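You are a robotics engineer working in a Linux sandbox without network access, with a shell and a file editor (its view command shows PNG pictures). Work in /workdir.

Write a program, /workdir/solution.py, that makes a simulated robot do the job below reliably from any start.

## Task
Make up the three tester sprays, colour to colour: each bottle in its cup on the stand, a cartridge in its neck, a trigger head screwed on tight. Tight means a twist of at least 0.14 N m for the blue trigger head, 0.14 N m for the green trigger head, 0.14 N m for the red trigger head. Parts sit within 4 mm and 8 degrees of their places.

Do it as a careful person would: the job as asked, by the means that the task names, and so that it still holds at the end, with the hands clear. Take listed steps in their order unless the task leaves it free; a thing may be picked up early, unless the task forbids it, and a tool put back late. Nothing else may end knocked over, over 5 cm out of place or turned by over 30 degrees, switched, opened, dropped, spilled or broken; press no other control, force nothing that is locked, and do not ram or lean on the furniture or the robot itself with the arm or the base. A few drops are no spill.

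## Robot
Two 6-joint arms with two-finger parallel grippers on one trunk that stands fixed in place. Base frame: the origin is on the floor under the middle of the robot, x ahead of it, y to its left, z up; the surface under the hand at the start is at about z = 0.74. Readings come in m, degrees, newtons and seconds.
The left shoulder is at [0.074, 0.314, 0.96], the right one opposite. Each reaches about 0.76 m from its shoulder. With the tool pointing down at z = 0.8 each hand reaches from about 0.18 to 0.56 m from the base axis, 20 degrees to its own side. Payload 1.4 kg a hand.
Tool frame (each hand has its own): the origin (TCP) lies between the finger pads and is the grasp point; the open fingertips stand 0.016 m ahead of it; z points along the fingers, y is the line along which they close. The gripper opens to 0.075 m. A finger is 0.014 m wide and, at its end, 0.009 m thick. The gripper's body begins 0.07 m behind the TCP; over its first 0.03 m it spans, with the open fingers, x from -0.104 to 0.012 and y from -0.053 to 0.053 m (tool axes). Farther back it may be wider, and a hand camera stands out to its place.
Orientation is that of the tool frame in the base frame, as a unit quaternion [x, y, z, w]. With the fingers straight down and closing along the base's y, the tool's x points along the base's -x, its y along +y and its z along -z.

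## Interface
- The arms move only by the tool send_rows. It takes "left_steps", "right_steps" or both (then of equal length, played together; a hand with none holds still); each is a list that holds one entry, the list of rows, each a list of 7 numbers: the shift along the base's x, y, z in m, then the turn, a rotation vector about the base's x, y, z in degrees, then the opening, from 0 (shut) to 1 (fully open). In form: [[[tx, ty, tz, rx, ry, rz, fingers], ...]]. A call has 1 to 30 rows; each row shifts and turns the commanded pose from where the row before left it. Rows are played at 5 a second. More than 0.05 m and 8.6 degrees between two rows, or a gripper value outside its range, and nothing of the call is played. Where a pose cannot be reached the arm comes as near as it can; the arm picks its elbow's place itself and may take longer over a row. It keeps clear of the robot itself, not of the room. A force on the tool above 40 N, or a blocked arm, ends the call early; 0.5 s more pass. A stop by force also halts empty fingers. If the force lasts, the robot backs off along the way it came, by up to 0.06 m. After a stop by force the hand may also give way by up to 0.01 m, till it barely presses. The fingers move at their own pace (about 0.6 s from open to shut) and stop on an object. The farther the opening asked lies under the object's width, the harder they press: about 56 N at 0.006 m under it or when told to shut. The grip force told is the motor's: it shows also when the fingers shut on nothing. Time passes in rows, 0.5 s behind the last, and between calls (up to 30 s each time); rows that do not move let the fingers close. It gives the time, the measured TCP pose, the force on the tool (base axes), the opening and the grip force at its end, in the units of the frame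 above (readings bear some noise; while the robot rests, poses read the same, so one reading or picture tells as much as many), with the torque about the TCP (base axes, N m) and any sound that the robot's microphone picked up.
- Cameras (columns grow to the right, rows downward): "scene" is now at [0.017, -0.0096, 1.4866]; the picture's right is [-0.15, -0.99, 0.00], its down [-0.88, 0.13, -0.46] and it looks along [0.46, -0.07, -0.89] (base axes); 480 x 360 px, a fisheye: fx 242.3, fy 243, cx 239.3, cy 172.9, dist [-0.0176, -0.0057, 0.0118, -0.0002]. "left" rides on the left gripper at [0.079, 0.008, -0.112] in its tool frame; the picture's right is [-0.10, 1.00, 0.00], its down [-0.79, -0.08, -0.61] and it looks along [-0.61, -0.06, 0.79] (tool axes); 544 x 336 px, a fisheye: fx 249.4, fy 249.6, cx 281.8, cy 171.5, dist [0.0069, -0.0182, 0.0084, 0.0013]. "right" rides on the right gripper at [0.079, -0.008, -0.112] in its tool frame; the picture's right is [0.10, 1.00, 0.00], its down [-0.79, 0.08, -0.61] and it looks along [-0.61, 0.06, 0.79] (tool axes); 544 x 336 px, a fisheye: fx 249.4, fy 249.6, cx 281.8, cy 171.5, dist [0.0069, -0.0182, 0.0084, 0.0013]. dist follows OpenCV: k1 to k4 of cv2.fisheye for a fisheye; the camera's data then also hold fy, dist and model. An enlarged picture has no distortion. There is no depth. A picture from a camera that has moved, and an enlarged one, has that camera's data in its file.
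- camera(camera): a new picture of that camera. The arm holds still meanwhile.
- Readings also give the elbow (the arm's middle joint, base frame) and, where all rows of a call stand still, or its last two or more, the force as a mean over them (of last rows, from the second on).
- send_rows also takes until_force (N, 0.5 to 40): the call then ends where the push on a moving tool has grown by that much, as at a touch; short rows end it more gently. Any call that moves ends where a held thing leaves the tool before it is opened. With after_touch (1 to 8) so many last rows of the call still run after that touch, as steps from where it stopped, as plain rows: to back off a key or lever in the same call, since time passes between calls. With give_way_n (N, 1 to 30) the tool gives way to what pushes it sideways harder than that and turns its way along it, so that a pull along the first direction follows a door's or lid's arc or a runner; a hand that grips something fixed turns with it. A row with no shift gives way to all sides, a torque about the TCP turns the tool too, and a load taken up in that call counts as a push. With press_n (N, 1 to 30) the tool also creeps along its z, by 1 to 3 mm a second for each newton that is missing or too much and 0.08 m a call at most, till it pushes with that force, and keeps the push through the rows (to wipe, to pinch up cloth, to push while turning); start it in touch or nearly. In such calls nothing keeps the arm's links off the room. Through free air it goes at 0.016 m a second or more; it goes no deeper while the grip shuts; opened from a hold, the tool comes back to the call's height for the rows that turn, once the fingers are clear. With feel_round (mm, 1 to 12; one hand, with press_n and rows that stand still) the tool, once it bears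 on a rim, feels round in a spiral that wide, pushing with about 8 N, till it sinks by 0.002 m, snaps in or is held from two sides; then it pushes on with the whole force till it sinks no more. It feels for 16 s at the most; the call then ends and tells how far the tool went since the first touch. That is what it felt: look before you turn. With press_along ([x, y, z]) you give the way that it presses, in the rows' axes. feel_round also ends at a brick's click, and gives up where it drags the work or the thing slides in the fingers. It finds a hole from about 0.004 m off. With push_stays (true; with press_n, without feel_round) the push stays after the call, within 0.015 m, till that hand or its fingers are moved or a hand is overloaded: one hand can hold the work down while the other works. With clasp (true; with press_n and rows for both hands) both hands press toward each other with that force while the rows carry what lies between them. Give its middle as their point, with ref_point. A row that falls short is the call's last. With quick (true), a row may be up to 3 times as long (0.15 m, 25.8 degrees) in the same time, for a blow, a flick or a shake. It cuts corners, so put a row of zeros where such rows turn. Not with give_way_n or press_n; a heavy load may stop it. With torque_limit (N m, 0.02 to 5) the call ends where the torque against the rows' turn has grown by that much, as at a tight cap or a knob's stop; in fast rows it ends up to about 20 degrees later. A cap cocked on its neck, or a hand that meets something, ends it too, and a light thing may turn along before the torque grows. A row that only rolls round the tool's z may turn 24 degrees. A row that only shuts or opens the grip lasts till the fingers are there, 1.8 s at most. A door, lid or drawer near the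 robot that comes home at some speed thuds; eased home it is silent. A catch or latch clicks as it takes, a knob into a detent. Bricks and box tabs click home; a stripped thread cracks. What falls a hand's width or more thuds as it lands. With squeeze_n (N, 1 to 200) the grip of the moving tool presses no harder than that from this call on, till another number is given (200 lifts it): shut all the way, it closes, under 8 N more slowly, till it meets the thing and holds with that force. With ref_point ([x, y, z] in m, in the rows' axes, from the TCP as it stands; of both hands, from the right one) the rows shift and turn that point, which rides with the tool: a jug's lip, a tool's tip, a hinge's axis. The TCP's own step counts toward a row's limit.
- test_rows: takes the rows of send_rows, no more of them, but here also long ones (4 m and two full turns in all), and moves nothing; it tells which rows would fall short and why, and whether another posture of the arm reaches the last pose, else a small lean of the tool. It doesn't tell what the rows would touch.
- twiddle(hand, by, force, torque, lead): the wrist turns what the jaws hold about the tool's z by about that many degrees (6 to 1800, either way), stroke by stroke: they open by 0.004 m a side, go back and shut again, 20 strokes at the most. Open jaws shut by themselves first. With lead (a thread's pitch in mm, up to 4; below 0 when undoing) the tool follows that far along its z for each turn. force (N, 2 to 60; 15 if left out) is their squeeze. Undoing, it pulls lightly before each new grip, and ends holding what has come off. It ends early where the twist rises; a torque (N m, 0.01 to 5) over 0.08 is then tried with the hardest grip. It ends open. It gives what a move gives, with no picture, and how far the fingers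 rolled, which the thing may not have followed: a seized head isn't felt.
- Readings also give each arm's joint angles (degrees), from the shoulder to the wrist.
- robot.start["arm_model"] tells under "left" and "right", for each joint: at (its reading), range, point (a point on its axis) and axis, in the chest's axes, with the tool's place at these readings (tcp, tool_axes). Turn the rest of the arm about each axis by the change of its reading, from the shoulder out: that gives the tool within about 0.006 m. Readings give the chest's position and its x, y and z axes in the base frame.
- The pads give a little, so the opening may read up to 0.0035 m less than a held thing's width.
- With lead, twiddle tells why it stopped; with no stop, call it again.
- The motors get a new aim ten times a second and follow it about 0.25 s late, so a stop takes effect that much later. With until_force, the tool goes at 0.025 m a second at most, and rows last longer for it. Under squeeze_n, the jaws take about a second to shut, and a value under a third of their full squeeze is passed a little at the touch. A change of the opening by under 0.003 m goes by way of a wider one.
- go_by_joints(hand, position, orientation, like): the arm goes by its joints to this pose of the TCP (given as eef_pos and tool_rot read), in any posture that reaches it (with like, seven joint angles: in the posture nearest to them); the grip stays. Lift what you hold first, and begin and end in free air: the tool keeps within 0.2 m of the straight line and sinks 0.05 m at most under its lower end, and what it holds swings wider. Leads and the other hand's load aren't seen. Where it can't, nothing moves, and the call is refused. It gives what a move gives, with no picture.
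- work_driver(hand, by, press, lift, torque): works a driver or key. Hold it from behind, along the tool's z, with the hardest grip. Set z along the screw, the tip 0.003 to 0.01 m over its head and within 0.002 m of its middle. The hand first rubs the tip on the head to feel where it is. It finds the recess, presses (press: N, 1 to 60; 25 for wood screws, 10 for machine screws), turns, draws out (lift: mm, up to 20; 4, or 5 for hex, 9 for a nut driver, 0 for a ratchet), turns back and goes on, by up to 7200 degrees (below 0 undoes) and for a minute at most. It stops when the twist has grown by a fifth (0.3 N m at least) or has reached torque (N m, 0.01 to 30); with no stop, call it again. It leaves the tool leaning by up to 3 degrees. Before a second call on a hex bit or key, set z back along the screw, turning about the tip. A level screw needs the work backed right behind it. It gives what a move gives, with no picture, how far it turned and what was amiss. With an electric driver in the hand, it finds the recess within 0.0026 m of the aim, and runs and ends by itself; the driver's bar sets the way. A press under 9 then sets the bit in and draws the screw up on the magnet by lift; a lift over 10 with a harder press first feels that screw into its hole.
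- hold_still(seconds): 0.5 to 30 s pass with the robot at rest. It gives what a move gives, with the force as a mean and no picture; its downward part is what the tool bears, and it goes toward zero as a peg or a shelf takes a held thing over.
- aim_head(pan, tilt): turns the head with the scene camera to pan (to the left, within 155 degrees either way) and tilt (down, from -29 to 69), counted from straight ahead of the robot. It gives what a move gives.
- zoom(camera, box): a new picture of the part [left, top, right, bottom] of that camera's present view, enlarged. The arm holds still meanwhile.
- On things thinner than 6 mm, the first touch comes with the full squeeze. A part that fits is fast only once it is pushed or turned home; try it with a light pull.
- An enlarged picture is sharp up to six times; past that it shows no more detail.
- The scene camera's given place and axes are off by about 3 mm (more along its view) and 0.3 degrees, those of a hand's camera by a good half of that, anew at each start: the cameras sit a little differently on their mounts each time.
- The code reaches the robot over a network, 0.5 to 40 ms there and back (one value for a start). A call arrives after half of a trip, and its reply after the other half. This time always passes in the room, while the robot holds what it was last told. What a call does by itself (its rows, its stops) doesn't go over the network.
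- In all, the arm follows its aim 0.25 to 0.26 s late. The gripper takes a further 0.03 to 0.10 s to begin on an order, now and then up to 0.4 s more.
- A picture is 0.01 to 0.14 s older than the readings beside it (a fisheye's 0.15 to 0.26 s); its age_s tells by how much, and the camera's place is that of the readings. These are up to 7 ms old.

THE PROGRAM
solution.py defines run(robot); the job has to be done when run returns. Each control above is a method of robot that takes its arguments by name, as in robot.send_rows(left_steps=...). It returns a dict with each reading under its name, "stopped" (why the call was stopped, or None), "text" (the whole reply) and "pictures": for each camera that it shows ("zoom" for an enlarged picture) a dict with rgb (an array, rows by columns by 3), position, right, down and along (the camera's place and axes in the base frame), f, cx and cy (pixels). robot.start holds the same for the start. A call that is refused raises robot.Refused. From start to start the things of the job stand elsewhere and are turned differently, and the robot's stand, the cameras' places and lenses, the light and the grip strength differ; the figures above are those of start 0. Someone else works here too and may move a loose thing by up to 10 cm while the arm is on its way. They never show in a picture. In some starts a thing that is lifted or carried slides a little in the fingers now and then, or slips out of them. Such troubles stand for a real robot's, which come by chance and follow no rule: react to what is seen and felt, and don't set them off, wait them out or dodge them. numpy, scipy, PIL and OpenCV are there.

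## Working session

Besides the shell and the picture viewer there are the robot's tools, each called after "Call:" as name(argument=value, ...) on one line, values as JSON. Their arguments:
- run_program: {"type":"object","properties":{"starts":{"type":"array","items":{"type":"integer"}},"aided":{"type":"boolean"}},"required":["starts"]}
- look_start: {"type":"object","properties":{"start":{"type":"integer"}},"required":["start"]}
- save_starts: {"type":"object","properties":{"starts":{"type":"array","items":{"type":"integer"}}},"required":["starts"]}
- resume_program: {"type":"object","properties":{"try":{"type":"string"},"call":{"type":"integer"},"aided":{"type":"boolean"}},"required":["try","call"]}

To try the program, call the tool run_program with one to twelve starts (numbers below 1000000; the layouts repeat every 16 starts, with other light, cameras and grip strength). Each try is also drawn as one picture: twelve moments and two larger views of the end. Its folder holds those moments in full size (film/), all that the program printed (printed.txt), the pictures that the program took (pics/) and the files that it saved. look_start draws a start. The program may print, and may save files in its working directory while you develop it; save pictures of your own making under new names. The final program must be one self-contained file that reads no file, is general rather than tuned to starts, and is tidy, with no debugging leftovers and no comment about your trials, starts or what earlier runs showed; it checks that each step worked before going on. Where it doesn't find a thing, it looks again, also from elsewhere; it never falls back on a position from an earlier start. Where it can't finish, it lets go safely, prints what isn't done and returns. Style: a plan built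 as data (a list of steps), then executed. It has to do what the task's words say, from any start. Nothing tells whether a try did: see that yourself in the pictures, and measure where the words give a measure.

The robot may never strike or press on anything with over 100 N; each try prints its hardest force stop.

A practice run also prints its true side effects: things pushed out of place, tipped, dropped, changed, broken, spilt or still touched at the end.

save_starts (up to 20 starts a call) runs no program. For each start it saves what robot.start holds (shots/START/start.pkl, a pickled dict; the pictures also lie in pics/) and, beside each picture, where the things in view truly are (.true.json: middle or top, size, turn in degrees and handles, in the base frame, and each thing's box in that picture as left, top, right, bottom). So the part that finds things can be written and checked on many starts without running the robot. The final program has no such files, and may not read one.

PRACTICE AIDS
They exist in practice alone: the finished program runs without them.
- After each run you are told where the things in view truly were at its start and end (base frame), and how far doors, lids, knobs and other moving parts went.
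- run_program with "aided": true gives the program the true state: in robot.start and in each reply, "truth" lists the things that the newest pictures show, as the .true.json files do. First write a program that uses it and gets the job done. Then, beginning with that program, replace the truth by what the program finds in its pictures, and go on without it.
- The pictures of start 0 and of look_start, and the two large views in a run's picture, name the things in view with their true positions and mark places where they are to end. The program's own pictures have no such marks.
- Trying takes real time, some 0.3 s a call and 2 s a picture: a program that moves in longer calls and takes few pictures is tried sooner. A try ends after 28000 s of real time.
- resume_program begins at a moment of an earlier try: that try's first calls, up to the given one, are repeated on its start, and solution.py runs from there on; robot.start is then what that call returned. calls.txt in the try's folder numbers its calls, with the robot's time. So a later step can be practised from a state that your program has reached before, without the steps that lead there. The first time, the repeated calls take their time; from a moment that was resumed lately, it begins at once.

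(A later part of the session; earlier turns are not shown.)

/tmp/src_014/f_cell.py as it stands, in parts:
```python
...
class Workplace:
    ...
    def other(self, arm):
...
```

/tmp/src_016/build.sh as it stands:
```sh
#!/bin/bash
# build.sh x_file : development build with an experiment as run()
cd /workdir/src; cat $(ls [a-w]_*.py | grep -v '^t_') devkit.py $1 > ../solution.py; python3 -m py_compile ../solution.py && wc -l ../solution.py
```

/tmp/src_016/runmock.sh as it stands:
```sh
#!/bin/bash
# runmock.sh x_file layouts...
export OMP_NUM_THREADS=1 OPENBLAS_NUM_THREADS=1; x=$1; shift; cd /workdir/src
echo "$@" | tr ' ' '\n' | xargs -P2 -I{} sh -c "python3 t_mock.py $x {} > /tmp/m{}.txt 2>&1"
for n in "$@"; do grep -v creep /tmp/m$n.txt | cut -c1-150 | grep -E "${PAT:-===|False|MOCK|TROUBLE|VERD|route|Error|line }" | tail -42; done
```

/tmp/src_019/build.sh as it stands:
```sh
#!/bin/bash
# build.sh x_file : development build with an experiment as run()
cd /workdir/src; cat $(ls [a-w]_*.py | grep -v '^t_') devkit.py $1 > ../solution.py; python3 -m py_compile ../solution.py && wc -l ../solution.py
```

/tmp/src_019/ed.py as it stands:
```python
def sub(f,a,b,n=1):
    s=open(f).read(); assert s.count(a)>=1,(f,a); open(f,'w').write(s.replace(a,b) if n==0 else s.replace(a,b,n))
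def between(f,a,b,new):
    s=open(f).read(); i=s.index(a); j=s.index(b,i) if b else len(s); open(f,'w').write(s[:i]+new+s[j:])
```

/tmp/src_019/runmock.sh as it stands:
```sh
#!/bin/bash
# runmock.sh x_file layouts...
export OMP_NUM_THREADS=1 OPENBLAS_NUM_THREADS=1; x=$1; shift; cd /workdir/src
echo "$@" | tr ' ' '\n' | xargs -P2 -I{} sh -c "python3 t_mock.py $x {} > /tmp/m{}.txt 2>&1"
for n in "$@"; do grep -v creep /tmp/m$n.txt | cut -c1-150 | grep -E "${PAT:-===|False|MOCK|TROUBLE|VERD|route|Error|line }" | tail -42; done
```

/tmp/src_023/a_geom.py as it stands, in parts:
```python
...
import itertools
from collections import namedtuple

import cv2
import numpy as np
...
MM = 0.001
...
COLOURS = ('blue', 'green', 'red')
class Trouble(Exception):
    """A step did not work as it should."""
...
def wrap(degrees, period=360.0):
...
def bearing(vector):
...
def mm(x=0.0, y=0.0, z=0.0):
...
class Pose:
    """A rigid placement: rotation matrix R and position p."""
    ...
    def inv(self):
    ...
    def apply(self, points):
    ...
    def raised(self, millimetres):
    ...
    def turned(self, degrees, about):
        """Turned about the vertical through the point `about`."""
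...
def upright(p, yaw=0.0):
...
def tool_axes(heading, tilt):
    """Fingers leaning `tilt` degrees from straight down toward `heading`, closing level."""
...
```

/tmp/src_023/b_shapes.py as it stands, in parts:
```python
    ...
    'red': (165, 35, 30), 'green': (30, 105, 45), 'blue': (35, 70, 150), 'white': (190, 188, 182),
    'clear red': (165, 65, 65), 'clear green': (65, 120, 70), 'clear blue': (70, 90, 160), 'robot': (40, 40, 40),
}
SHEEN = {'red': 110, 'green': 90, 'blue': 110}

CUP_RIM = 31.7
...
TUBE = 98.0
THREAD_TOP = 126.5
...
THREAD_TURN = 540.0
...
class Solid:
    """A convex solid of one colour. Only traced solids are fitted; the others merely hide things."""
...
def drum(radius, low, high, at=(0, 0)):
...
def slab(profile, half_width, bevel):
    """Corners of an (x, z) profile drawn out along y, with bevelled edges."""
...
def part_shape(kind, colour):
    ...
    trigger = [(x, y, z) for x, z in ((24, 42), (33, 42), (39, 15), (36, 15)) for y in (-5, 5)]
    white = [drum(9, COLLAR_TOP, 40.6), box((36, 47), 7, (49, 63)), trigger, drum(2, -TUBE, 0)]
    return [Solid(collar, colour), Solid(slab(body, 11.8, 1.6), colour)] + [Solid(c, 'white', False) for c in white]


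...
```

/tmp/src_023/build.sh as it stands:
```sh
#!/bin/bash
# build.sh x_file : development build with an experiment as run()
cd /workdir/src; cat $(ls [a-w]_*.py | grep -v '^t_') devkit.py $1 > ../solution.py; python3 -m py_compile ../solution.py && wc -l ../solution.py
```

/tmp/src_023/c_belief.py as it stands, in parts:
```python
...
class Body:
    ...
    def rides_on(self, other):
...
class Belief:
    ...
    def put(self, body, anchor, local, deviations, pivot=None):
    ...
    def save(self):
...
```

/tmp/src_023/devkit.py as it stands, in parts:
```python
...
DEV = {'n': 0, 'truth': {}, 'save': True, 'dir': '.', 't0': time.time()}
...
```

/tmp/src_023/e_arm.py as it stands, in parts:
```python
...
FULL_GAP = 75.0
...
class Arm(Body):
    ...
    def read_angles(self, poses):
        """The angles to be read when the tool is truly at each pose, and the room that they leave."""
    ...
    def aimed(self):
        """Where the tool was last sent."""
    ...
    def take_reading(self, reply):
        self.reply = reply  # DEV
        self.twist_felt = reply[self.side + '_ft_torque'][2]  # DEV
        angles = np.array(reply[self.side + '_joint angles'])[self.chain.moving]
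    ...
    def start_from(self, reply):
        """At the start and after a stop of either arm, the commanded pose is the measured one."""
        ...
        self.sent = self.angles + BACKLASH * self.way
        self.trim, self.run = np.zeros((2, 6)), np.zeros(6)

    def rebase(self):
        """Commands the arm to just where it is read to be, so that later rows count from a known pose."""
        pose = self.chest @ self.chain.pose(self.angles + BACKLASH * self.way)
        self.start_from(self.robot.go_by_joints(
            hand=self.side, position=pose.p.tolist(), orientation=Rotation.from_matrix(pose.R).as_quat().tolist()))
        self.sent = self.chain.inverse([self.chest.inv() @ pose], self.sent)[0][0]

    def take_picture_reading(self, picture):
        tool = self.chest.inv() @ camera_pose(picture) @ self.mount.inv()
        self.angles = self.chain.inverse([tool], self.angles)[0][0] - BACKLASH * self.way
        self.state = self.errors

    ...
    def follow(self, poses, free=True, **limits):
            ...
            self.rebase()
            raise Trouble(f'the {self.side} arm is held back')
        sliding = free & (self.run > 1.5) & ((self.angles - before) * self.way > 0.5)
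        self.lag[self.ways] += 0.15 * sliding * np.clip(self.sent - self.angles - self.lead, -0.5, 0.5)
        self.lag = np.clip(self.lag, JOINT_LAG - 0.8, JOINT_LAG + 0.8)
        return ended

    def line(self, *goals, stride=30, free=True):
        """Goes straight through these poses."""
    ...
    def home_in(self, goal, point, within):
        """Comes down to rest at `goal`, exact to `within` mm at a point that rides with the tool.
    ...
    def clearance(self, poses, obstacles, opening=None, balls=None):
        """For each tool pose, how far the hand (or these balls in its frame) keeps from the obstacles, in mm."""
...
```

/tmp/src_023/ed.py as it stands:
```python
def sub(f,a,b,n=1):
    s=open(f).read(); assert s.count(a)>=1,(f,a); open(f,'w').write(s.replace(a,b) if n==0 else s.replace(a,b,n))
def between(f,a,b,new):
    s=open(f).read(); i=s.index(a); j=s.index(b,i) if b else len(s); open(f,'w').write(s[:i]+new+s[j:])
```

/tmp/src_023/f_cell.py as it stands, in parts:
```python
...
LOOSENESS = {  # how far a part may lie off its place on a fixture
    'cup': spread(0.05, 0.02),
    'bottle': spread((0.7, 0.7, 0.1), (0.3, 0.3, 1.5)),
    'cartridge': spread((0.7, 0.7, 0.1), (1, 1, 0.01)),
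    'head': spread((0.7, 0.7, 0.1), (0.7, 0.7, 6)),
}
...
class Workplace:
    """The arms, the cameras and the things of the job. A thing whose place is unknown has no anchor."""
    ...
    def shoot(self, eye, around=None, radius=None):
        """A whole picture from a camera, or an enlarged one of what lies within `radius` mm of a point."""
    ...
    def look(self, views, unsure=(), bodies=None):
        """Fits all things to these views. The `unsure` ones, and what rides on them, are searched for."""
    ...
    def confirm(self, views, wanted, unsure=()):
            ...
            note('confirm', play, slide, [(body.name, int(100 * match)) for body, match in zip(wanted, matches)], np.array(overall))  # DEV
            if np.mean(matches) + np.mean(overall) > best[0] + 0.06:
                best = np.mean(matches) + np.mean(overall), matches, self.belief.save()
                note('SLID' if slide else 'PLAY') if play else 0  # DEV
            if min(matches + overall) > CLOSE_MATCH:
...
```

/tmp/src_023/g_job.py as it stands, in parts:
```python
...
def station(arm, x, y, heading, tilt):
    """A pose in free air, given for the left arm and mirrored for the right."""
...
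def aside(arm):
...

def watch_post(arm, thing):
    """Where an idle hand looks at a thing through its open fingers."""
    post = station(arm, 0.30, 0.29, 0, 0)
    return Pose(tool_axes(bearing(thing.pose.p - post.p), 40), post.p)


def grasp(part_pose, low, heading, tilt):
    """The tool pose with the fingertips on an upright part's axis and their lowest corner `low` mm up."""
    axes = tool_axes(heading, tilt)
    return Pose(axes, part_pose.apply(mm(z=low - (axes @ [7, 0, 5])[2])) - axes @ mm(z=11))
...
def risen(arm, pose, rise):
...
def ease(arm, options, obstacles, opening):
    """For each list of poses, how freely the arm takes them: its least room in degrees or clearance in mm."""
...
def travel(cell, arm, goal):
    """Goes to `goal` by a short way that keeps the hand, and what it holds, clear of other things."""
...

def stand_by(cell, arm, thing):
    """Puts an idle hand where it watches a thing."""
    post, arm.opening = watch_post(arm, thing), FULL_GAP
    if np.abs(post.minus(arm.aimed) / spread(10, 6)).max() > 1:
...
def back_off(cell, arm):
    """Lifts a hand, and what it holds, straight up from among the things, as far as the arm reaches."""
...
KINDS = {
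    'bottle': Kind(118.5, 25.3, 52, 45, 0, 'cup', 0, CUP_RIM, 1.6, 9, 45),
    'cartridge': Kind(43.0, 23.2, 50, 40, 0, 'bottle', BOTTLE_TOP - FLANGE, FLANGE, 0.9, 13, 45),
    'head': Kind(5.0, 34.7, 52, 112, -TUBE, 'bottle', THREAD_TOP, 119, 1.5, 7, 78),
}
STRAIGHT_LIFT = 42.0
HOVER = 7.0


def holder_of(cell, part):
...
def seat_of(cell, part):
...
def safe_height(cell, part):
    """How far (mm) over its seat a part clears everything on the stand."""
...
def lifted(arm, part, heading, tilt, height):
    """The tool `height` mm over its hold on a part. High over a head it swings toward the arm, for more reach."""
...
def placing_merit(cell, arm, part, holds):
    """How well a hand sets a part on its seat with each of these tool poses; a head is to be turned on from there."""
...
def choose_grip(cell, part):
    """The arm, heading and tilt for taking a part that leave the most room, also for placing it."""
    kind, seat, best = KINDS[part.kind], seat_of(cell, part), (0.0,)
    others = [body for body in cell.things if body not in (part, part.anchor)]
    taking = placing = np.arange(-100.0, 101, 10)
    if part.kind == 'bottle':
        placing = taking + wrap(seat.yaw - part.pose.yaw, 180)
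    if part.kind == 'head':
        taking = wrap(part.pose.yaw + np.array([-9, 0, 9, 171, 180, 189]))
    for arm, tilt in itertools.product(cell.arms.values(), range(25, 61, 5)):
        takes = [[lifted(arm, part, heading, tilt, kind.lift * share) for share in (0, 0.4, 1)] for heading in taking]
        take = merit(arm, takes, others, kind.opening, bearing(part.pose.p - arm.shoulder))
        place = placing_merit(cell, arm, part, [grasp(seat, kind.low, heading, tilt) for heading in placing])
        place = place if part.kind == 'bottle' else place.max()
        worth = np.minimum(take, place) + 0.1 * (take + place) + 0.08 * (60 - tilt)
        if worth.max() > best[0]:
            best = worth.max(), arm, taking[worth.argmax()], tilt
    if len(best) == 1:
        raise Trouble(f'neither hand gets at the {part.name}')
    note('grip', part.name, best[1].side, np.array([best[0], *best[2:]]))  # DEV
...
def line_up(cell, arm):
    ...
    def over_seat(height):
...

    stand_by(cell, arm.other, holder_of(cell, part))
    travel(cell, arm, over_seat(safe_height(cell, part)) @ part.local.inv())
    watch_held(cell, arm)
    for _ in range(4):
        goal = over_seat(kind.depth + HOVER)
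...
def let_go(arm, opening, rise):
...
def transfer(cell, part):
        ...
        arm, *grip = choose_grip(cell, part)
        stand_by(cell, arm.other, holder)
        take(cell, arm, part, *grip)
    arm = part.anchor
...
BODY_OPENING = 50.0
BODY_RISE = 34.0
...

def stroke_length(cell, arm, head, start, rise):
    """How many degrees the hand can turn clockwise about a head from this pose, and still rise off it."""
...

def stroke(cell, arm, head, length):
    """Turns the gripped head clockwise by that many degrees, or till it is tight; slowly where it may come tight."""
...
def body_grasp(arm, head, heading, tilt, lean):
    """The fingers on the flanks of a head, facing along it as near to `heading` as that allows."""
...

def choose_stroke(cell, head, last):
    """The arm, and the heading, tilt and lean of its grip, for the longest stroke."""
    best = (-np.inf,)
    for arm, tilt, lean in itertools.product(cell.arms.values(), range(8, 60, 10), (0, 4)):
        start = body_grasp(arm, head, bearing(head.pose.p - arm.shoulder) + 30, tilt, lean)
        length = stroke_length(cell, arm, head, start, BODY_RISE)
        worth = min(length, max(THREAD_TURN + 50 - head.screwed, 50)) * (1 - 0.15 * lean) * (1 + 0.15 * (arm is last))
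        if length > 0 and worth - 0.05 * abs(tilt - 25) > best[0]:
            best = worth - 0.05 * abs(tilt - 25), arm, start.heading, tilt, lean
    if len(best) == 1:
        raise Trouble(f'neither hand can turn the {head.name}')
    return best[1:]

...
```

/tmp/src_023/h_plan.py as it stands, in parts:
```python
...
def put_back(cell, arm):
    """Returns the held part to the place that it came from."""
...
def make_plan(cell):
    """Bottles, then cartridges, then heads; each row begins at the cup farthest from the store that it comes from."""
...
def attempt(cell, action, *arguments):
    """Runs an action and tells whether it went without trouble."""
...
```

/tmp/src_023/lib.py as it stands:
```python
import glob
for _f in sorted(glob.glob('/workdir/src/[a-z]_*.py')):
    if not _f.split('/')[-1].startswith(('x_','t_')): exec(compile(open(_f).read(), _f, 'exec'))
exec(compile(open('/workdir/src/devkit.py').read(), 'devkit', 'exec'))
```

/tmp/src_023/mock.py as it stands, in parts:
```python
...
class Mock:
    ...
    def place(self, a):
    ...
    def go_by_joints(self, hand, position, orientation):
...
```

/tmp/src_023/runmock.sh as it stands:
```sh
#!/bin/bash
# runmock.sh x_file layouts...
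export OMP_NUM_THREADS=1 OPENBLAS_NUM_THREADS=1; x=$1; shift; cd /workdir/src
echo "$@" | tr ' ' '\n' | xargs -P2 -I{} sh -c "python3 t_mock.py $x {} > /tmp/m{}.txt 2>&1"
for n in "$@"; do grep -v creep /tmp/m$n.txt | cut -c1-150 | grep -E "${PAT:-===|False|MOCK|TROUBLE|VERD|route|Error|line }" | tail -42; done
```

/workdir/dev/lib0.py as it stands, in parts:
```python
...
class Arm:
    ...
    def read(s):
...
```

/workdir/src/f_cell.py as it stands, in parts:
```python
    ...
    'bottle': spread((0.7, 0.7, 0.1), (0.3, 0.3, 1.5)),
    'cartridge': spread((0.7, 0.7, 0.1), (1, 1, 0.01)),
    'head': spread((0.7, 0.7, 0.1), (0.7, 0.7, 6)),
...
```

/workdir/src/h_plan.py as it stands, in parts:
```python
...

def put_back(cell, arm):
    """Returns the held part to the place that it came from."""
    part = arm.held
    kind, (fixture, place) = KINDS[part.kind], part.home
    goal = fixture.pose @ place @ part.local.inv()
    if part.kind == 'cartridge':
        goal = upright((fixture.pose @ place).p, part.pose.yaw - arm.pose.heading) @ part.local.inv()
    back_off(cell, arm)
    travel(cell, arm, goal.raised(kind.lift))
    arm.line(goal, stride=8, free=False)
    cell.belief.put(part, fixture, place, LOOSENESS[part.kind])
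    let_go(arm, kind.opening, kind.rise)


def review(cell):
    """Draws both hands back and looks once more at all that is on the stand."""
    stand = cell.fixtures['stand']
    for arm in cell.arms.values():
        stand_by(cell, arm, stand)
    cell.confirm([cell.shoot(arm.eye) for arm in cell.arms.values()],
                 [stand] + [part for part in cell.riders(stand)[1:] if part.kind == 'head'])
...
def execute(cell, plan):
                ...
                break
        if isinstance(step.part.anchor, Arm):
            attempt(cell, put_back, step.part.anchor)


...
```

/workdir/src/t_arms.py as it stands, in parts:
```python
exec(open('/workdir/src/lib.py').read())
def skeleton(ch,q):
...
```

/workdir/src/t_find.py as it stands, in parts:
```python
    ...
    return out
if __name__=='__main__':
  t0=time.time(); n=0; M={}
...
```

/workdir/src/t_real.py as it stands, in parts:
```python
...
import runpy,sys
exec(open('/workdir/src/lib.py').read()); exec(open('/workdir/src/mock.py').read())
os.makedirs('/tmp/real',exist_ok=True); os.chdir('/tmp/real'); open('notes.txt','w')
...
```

View /tmp/m.png

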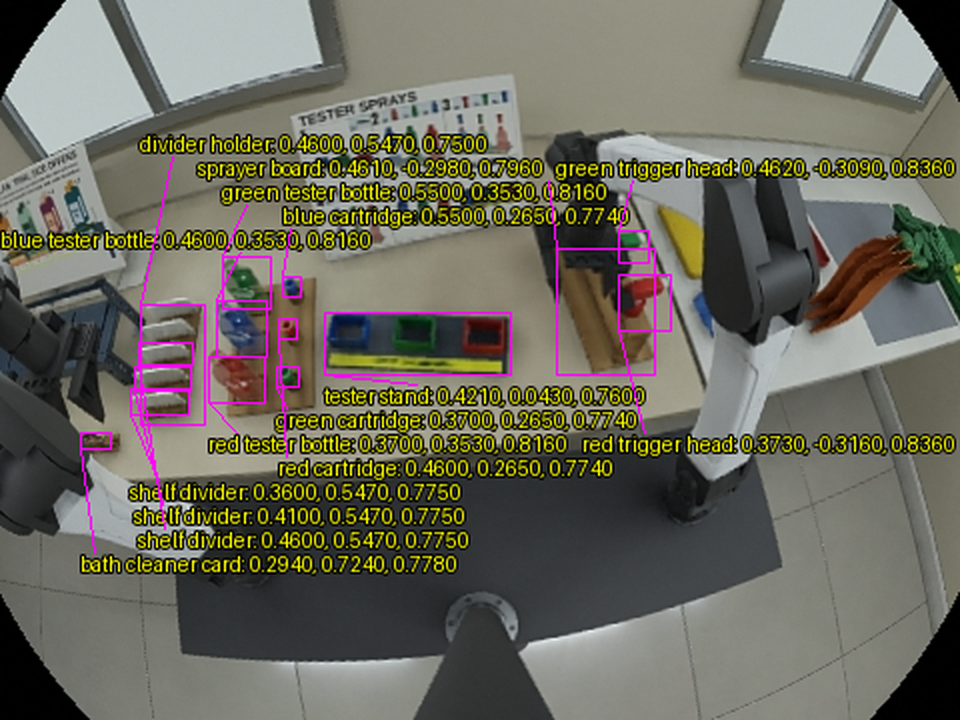

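```bash
cd /workdir/src; python3 - <<'EOF'
from ed import *
# A tube
sub('b_shapes.py',"""'clear blue': (70, 90, 160), 'robot': (40, 40, 40),
}
SHEEN = {'red': 110, 'green': 90, 'blue': 110}""","""'clear blue': (70, 90, 160),
    'tube': (125, 124, 120), 'robot': (40, 40, 40),
}
SHEEN = {'red': 110, 'green': 90, 'blue': 110, 'tube': 125}""")
sub('b_shapes.py',"""trigger, drum(2, -TUBE, 0)]
    return [Solid(collar, colour), Solid(slab(body, 11.8, 1.6), colour)] + [Solid(c, 'white', False) for c in white]""",
"""trigger]
    return [Solid(collar, colour), Solid(slab(body, 11.8, 1.6), colour), Solid(drum(2, -TUBE, 0), 'tube'),
            *(Solid(corners, 'white', False) for corners in white)]""")
# B score
sub('f_cell.py',"""            if np.mean(matches) + np.mean(overall) > best[0] + 0.06:
                best = np.mean(matches) + np.mean(overall), matches, self.belief.save()
""","""            worth = (min(matches) + np.mean(matches) + np.mean(overall)) / 2
            if worth > best[0] + 0.045:
                best = worth, matches, self.belief.save()
""")
# C margin for a slide
sub('g_job.py',"""        place = placing_merit(cell, arm, part, [grasp(seat, kind.low, heading, tilt) for heading in placing])
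""","""        place = np.minimum(*(placing_merit(cell, arm, part, [grasp(seat, kind.low, heading, held) for heading in placing])
                             for held in (tilt, tilt - SLIDE)))
""")
sub('g_job.py',"HOVER = 7.0\n","HOVER = 7.0\nSLIDE = 4.0  # degrees that a part may tilt in the fingers and still be placed\n")
# D posts
between('g_job.py','def watch_post','def grasp','''def watch_post(arm, thing, *shunned):
    """Where an idle hand looks at a thing through its open fingers, well clear of a hand at work on any of these."""
    reach = max(body.pose.p[1] * np.sign(arm.shoulder[1]) for body in (thing, *shunned))
    post = station(arm, 0.30, np.clip(reach + 0.25, 0.29, 0.47), 0, 0)
    return Pose(tool_axes(bearing(thing.pose.p - post.p), 40), post.p)


''')
sub('g_job.py','''def stand_by(cell, arm, thing):
    """Puts an idle hand where it watches a thing."""
    post, arm.opening = watch_post(arm, thing), FULL_GAP''','''def stand_by(cell, arm, *things):
    """Puts an idle hand where it watches the first thing and is out of the way of all."""
    post, arm.opening = watch_post(arm, *things), FULL_GAP''')
sub('g_job.py',"""    stand_by(cell, arm.other, holder_of(cell, part))
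    travel(cell, arm, over_seat(safe_height(cell, part)) @ part.local.inv())
""","""    travel(cell, arm, over_seat(safe_height(cell, part)) @ part.local.inv())
    stand_by(cell, arm.other, holder_of(cell, part))
""")
sub('g_job.py',"        stand_by(cell, arm.other, holder)\n","        stand_by(cell, arm.other, holder, part)\n")
# E rebase
between('e_arm.py','    def rebase','    def take_picture_reading','''    def rebase(self):
        """Commands the arm to just where it is read to be, so that later rows count from a known pose."""
        self.start_from(self.reply)
        pose = self.chest @ self.chain.pose(self.sent)
        self.adrift = True
        with suppress(self.robot.Refused):
            self.take_reading(self.robot.go_by_joints(
                hand=self.side, position=pose.p.tolist(), orientation=Rotation.from_matrix(pose.R).as_quat().tolist()))
            self.adrift = False

''')
sub('e_arm.py',"        self.reply = reply  # DEV\n","        self.reply = reply\n")
sub('e_arm.py',"self.trim, self.run = np.zeros((2, 6)), np.zeros(6)","self.trim, self.run, self.adrift = np.zeros((2, 6)), np.zeros(6), False")
sub('e_arm.py',"""            raise Trouble(f'the {self.side} arm is held back')
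""","""            raise Trouble(f'the {self.side} arm is held back')
        if free and self.adrift:
            self.rebase()
            return ended
""")
sub('a_geom.py',"from collections import namedtuple\n","from collections import namedtuple\nfrom contextlib import suppress\n")
# F strokes
between('g_job.py','def stroke_length','def stroke(','''def stroke_length(cell, arm, head, start, rise, margin=1.5):
    """How many degrees the hand can turn clockwise about a head from this pose, and still rise off it."""
    others = [body for body in cell.things if not body.rides_on(holder_of(cell, head))]
    turns = [start.turned(-angle, head.pose.p) for angle in range(0, 190, 5)]
    free = ease(arm, [[pose, risen(arm, pose, rise)] for pose in turns], others, BODY_OPENING) > margin
    return 5.0 * max(np.r_[free, False].argmin() - 1, 0)


''')
between('g_job.py','def choose_stroke','    if len(best) == 1:\n        raise Trouble(f\'neither hand can turn','''def choose_stroke(cell, head, last):
    """The arm, and the heading, tilt and lean of its grip, for a long stroke. Steep fingers feel the twist best."""
    best = (-np.inf,)
    for arm, tilt, lean in itertools.product(cell.arms.values(), range(8, 60, 10), (0, 4)):
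        start = body_grasp(arm, head, bearing(head.pose.p - arm.shoulder) + 30, tilt, lean)
        length = stroke_length(cell, arm, head, start, BODY_RISE, 3.5)
        final = head.screwed + length > THREAD_TURN - 20
        worth = min(length, max(THREAD_TURN + 50 - head.screwed, 50)) * (1 - 0.15 * lean) * (1 + 0.15 * (arm is last))
        worth -= 0.05 * abs(tilt - 25) + 2 * final * max(tilt - 38, 0)
        if length > 0 and worth > best[0]:
            best = worth, arm, start.heading, tilt, lean
''')
# G put back
between('h_plan.py','def put_back','def review','''def put_back(cell, arm):
    """Returns the held part to the place that it came from, turned as suits the arm."""
    part = arm.held
    kind, (fixture, place) = KINDS[part.kind], part.home
    places = [place.turned(yaw, place.p) for yaw in range(0, 360, 180 if part.kind == 'bottle' else 10)]
    holds = [fixture.pose @ place @ part.local.inv() for place in places]
    others = [body for body in cell.things if body not in (part, fixture)]
    best = ease(arm, [[hold, hold.raised(kind.lift)] for hold in holds], others, kind.opening).argmax()
    back_off(cell, arm)
    stand_by(cell, arm.other, fixture)
    travel(cell, arm, holds[best].raised(kind.lift + HOVER))
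    cell.look([cell.shoot(arm.eye)])
    goal = fixture.pose @ places[best] @ part.local.inv()
    arm.home_in(goal.raised(kind.lift - HOVER), (fixture.pose @ place).apply(mm(z=kind.tip + kind.lift)), 1.0)
    arm.line(arm.aimed.raised(HOVER - kind.lift), stride=8, free=False)
    cell.belief.put(part, fixture, places[best], LOOSENESS[part.kind])
    let_go(arm, kind.opening, kind.rise)


''')
sub('h_plan.py',"""        if isinstance(step.part.anchor, Arm):
            attempt(cell, put_back, step.part.anchor)
""","""        if isinstance(step.part.anchor, Arm) and not attempt(cell, put_back, step.part.anchor):
            return
""")
EOF
cat > t_merit.py <<'EOF'
exec(open('/workdir/src/lib.py').read()); exec(open('/workdir/src/mock.py').read())
DEV['save']=False
def true_cell(n):
    m=Mock(n); cell=Workplace(m)
    for k,f in cell.fixtures.items(): cell.belief.put(f,cell.counter,m.fix[k].local,np.zeros(6))
    for k,p in cell.parts.items(): cell.belief.put(p,cell.fixtures[m.parts[k].anchor.name],m.parts[k].local,np.zeros(6))
    return cell
if __name__=='__main__':
  for n in map(int,sys.argv[1:]):
    cell=true_cell(n); out=[]; posts=[]
    for step in make_plan(cell):
        p=step.part; h=holder_of(cell,p)
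        if step.act is transfer:
            got=[]; note=lambda *a: got.append(a)
            try:
                arm,hd,t=choose_grip(cell,p); out.append('%s%s%.0f/%d'%(p.kind[0],arm.side[0].upper(),got[0][3][0],t))
                posts.append(arm.other.read_angles([watch_post(arm.other,h,p),watch_post(arm.other,h)])[1].min())
            except Trouble as e: out.append('FAIL '+p.name); continue
            cell.belief.put(p,h,upright(mm(z=KINDS[p.kind].seat)),np.zeros(6))
        else:
            worst=[]
            for yaw in range(0,180,15):
                p.local=upright(mm(z=THREAD_TOP-4),yaw); p.screwed=490
                try:
                    a,hd,t,l=choose_stroke(cell,p,None); worst.append((stroke_length(cell,a,p,body_grasp(a,p,hd,t,l),BODY_RISE),t))
                except Trouble: worst.append((0,0))
            out.append('[%d t%d]'%(min(worst)[0],max(t for _,t in worst)))
    print(n,*out,'post %.0f'%min(posts),flush=True)
EOF
export OMP_NUM_THREADS=1; (python3 t_merit.py 0 1 2 3 4 5 6 7 > /tmp/a.txt & python3 t_merit.py 8 9 10 11 12 13 14 15 > /tmp/b.txt; wait); cat /tmp/a.txt /tmp/b.txt
```

```text
Still running in the background as job /tmp/bash_jobs.1000/80cc01e1b224 (pid 6889).
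```

```bash
cat /tmp/a.txt /tmp/b.txt; cat /tmp/bash_jobs.1000/80cc01e1b224/stderr
```

```text
0 bL23/25 bL23/30 bL24/30 cL16/40 cL24/25 cL24/25 hR10/55 [65 t28] hR15/45 [95 t28] hR21/35 [95 t38] post -4
1 bL21/45 bL22/40 bL23/30 cL8/50 cL24/30 cL24/25 hR11/45 [75 t48] hR15/40 [60 t48] hR21/35 [55 t28] post 1
2 bL23/35 bL23/35 bL23/30 cL19/35 cL24/25 cL24/25 hR15/60 [55 t28] hR20/50 [50 t38] hR22/35 [70 t38] post -3
3 bL23/30 bL23/35 bL23/35 cL24/30 cL24/25 cL21/40 hR9/60 [20 t58] hR14/45 [60 t48] hR21/35 [90 t38] post 1
4 bL21/45 bL22/35 bL23/30 cL21/45 cL23/25 cL24/25 hR12/45 [85 t48] hR16/40 [55 t38] hR21/40 [50 t38] post -4
5 bL22/40 bL23/35 bL23/30 cL15/40 cL24/25 cL24/25 hR2/55 [65 t28] hL19/60 [55 t48] hL21/55 [50 t38] post -21
6 bL22/35 bL23/35 bL24/30 cL23/40 cL24/30 cL13/25 hR9/55 [70 t58] hR16/45 [55 t58] hR21/35 [70 t38] post 3
7 bL22/40 bL22/40 bL23/30 cL23/45 cL24/30 cL24/25 hR10/50 [60 t28] hR16/45 [45 t38] hR21/35 [55 t28] post 2
8 bL22/40 bL23/35 bL23/30 cL12/50 cL24/25 cL24/25 hR10/50 [75 t48] hR16/45 [50 t38] hL21/60 [40 t38] post -16
9 bL23/30 bL23/30 bL24/30 cL22/30 cL24/25 cL24/25 hR6/55 [70 t58] hR12/40 [100 t38] hL22/55 [90 t38] post -22
10 bL23/35 bL23/35 bL24/30 cL23/40 cL24/30 cL24/25 hR3/55 [70 t58] hR20/50 [55 t58] hR22/35 [75 t38] post 2
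11 bL22/35 bL23/35 bL23/30 cL12/35 cL24/25 cL24/25 hR14/50 [65 t28] hR17/45 [60 t38] hR21/35 [70 t38] post -3
12 bL21/45 bL22/40 bL23/30 cL11/60 cL24/30 cL24/25 hR16/50 [75 t48] hR20/45 [40 t48] hR21/40 [35 t38] post 2
13 bL23/35 bL23/30 bL23/30 cL3/60 cL24/25 cL24/25 hR9/55 [65 t28] hR14/45 [60 t38] hL21/55 [75 t38] post -19
14 bL21/45 bL22/40 bL23/30 cL9/60 cL24/30 cL24/25 hR16/50 [75 t48] hR20/40 [55 t38] hR21/35 [40 t38] post 2
15 bL21/45 bL22/35 bL23/30 cL17/45 cL24/25 cL24/25 hR16/45 [80 t48] hR19/45 [55 t38] hR21/40 [50 t38] post -3
```

```bash
cd /workdir/src; cat > t_x.py <<'EOF'
import sys; sys.argv=['x']; __name__='lib'; exec(open('/workdir/src/t_merit.py').read())
np.set_printoptions(precision=0)
for n in (5,10,9):
  cell=true_cell(n)
  for kind in ('bottle','cartridge'):
    for c in COLOURS: p=cell.parts[kind,c]; cell.belief.put(p,holder_of(cell,p),upright(mm(z=KINDS[kind].seat)),np.zeros(6))
  part=cell.parts['head','blue']; arm=cell.arms['right']; seat=seat_of(cell,part); kind=KINDS['head']
  print(n,part.pose.p/MM,round(part.pose.yaw),seat.p/MM)
  others=[b for b in cell.things if b not in (part,part.anchor)]
  for tilt in (50,55,60):
    out=[]
    for h in wrap(part.pose.yaw + np.array([9,18,171,162])):
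        poses=[lifted(arm, part, h, tilt, kind.lift * share) for share in (0, 0.4, 1)]
        a,r=arm.read_angles(poses); c=arm.clearance(poses,others,kind.opening); out.append('%d:%s c%d'%(h,r,c.min()))
    pl=[max(min(arm.read_angles([g,g.raised(safe_height(cell,part))])[1]) for h in range(-100,101,10) for g in [grasp(seat,kind.low,h,t)]) for t in (tilt,tilt-4)]
    print(' ',tilt,*out,np.array(pl))
arm=cell.arms['left']
for tilt in (40,50):
 for x in (0.22,0.26,0.30,0.34):
  row=[]
  for y in (0.29,0.33,0.37,0.41):
    p=np.array([x,y,1.03]); P=Pose(tool_axes(bearing([0.43,0.165,0]-p),tilt),p); a,r=arm.read_angles([P]); row.append('%3d %s'%(r[0],a[0]))
  print(tilt,x,*row)
EOF
OMP_NUM_THREADS=1 python3 t_x.py
```

```text
5 [ 528. -231.  852.] -80 [453. 158. 875.]
  50 -71:[19. 11. 28.] c-19 -62:[28. 28. 34.] c-10 91:[13.  5. 22.] c9 82:[28. 22. 33.] c0 [16. -1.]
  55 -71:[17. 10. 25.] c-20 -62:[23. 23. 30.] c-11 91:[10.  2. 24.] c8 82:[23. 23. 28.] c-1 [30. 20.]
  60 -71:[14.  8. 20.] c-25 -62:[18. 18. 25.] c-17 91:[ 6. -2. 19.] c7 82:[18. 18. 23.] c-3 [41. 32.]
10 [ 528. -259.  852.] -68 [485. 143. 875.]
  50 -59:[30. 30. 38.] c4 -50:[33. 33. 44.] c5 103:[-90. -90. -10.] c9 94:[ 0. -9. 11.] c0 [  8. -90.]
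  55 -59:[25. 25. 34.] c2 -50:[28. 29. 41.] c4 103:[-90. -90. -11.] c8 94:[ -5. -14.  12.] c-1 [25. 12.]
  60 -59:[19. 20. 29.] c-4 -50:[23. 24. 37.] c-2 103:[-90. -90. -14.] c7 94:[-12. -22.  13.] c-3 [36. 27.]
9 [ 544. -239.  852.] -84 [446. 158. 875.]
  50 -75:[10.  1. 21.] c9 -66:[28. 21. 33.] c5 87:[15.  7. 25.] c9 78:[28. 25. 34.] c0 [19.  3.]
  55 -75:[ 7. -1. 25.] c9 -66:[23. 22. 28.] c4 87:[13.  6. 26.] c8 78:[23. 23. 30.] c-1 [32. 22.]
  60 -75:[ 3. -5. 20.] c9 -66:[18. 18. 24.] c2 87:[11.  3. 20.] c7 78:[18. 18. 25.] c-3 [42. 34.]
40 0.22  -2 [-16. -45. 125.  70.  62. -39.]   6 [-36. -34. 120.  82.  52. -70.]  -3 [-48. -23. 114.  91.  50. -93.]  -9 [ -56.  -12.  106.   98.   52. -110.]
40 0.26   6 [-13. -35. 122.  65.  61. -42.]  11 [-29. -26. 116.  76.  52. -68.]   1 [-39. -15. 109.  86.  50. -90.]  -6 [ -47.   -5.  101.   94.   51. -106.]
40 0.3  18 [-12. -24. 116.  63.  58. -49.]  13 [-24. -15. 109.  75.  51. -72.]   2 [-33.  -6. 101.  85.  50. -91.]  -6 [ -40.    3.   93.   94.   51. -106.]
40 0.34  22 [-12. -11. 107.  66.  54. -60.]   9 [-21.  -3.  99.  78.  50. -80.]   0 [-29.   5.  91.  89.  50. -96.]  -9 [ -35.   13.   82.   98.   52. -109.]
50 0.22  -8 [-29. -50. 129.  69.  49. -47.]   1 [-48. -34. 123.  87.  40. -84.]  -9 [ -57.  -19.  115.   97.   41. -108.] -16 [ -63.   -7.  107.  104.   45. -122.]
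50 0.26   1 [-22. -40. 128.  61.  49. -46.]  10 [-38. -27. 119.  77.  41. -77.]  -2 [ -47.  -13.  111.   91.   41. -101.] -12 [ -53.   -1.  102.  100.   43. -117.]
50 0.3  13 [-19. -28. 122.  58.  47. -52.]  13 [-31. -16. 113.  75.  41. -79.]  -1 [ -39.   -4.  103.   89.   41. -101.] -12 [ -46.    7.   93.  100.   43. -116.]
50 0.34  26 [-18. -14. 112.  61.  43. -63.]   9 [-27.  -3. 102.  79.  40. -87.]  -4 [ -34.    7.   92.   93.   41. -105.] -15 [ -40.   17.   81.  104.   44. -119.]
```

```bash
cd /workdir/src; python3 - <<'EOF'
from ed import *
between('g_job.py','def watch_post','def grasp','''def watch_post(arm, thing):
    """Where an idle hand looks at a thing through its open fingers, out of the way of the working arm's wrist."""
    spots = np.array([station(arm, 0.30 - 0.8 * out, 0.29 + out, 0, 0).p for out in (0, 0.02, 0.04, 0.06)])
    posts = [Pose(tool_axes(bearing(thing.pose.p - spot), 40), spot) for spot in spots]
    apart = np.linalg.norm((spots - thing.pose.p)[:, :2], axis=1)
    return posts[np.argmax(np.minimum(apart, 0.245) - (arm.read_angles(posts)[1] < 2))]


''')
sub('g_job.py','''def stand_by(cell, arm, *things):
    """Puts an idle hand where it watches the first thing and is out of the way of all."""
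    post, arm.opening = watch_post(arm, *things), FULL_GAP''','''def stand_by(cell, arm, thing):
    """Puts an idle hand where it watches a thing, or aside if the other hand has to reach across for it."""
    across = thing.pose.p[1] * np.sign(arm.shoulder[1]) > 0 and not thing.rides_on(cell.fixtures['stand'])
    post, arm.opening = aside(arm) if across else watch_post(arm, thing), FULL_GAP''')
sub('g_job.py',"        stand_by(cell, arm.other, holder, part)\n","        stand_by(cell, arm.other, part)\n")
EOF
grep -n "stand_by" *.py | grep -v "^x_"
```

```text
g_job.py:86:def stand_by(cell, arm, thing):
g_job.py:280:    stand_by(cell, arm.other, holder_of(cell, part))
g_job.py:335:        stand_by(cell, arm.other, part)
g_job.py:420:        stand_by(cell, arm.other, head)
h_plan.py:73:    stand_by(cell, arm.other, fixture)
h_plan.py:87:        stand_by(cell, arm, stand)
```

```bash
cd /workdir/src; python3 - <<'EOF'
from ed import *
sub('g_job.py','''    """Puts an idle hand where it watches a thing, or aside if the other hand has to reach across for it."""
    across = thing.pose.p[1] * np.sign(arm.shoulder[1]) > 0 and not thing.rides_on(cell.fixtures['stand'])
    post, arm.opening = aside(arm) if across else watch_post(arm, thing), FULL_GAP''','''    """Puts an idle hand where it watches a thing."""
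    post, arm.opening = watch_post(arm, thing), FULL_GAP''')
sub('g_job.py',"        stand_by(cell, arm.other, part)\n","""        if part.pose.p[1] * arm.shoulder[1] < 0:
            travel(cell, arm.other, aside(arm.other))
        else:
            stand_by(cell, arm.other, holder)
""")
sub('h_plan.py',"    stand_by(cell, arm.other, fixture)\n","    travel(cell, arm.other, aside(arm.other))\n")
sub('g_job.py',"seat_of(cell, part), (0.0,)","seat_of(cell, part), (-3.0,)")
sub('g_job.py',"""    taking = placing = np.arange(-100.0, 101, 10)
""","""    taking = placing = np.arange(-100.0, 101, 10)
    askew = 0
""")
sub('g_job.py',"""        taking = wrap(part.pose.yaw + np.array([-9, 0, 9, 171, 180, 189]))
""","""        askew = np.tile([-14, -9, 0, 9, 14], 2)
        taking = wrap(part.pose.yaw + askew + np.repeat([0, 180], 5))
""")
sub('g_job.py',"+ 0.08 * (60 - tilt)\n","+ 0.08 * (60 - tilt) - 1.5 * (np.abs(askew) > 10)\n")
sub('t_merit.py',"[watch_post(arm.other,h,p),watch_post(arm.other,h)]","[watch_post(arm.other,h)]")
sub('t_merit.py',"        else:\n            worst","        elif os.environ.get('STROKES'):\n            worst")
EOF
export OMP_NUM_THREADS=1; (python3 t_merit.py 0 1 2 3 4 5 6 7 > /tmp/a.txt & python3 t_merit.py 8 9 10 11 12 13 14 15 > /tmp/b.txt; wait); cat /tmp/a.txt /tmp/b.txt
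```

```text
0 bL23/25 bL23/30 bL24/30 cL16/40 cL24/25 cL24/25 hR10/55 hR15/45 hR21/35 post 3
1 bL21/45 bL22/40 bL23/30 cL8/50 cL24/30 cL24/25 hR11/45 hR15/40 hR19/40 post 6
2 bL23/35 bL23/35 bL23/30 cL19/35 cL24/25 cL24/25 hR15/60 hR20/50 hR21/40 post 6
3 bL23/30 bL23/35 bL23/35 cL24/30 cL24/25 cL21/40 hR9/60 hR14/45 hR21/35 post 4
4 bL21/45 bL22/35 bL23/30 cL21/45 cL23/25 cL24/25 hR12/45 hR16/45 hR21/45 post 3
5 bL22/40 bL23/35 bL23/30 cL15/40 cL24/25 cL24/25 hR2/55 hL19/60 hR20/40 post 6
6 bL22/35 bL23/35 bL24/30 cL23/40 cL24/30 cL13/25 hR9/55 hR16/45 hR21/40 post 7
7 bL22/40 bL22/40 bL23/30 cL23/45 cL24/30 cL24/25 hR10/50 hR16/45 hR21/40 post 7
8 bL22/40 bL23/35 bL23/30 cL12/50 cL24/25 cL24/25 hR10/50 hR16/45 hR20/45 post 4
9 bL23/30 bL23/30 bL24/30 cL22/30 cL24/25 cL24/25 hR6/55 hR11/45 hR21/35 post 4
10 bL23/35 bL23/35 bL24/30 cL23/40 cL24/30 cL24/25 hR5/55 hR20/50 hR21/40 post 8
11 bL22/35 bL23/35 bL23/30 cL12/35 cL24/25 cL24/25 hR14/50 hR17/45 hR21/40 post 5
12 bL21/45 bL22/40 bL23/30 cL11/60 cL24/30 cL24/25 hR16/50 hR20/45 hR21/45 post 7
13 bL23/35 bL23/30 bL23/30 cL3/60 cL24/25 cL24/25 hR9/55 hR14/45 hR21/40 post 4
14 bL21/45 bL22/40 bL23/30 cL9/60 cL24/30 cL24/25 hR16/50 hR18/45 hR21/45 post 6
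15 bL21/45 bL22/35 bL23/30 cL17/45 cL24/25 cL24/25 hR16/45 hR19/45 hR21/45 post 3
```

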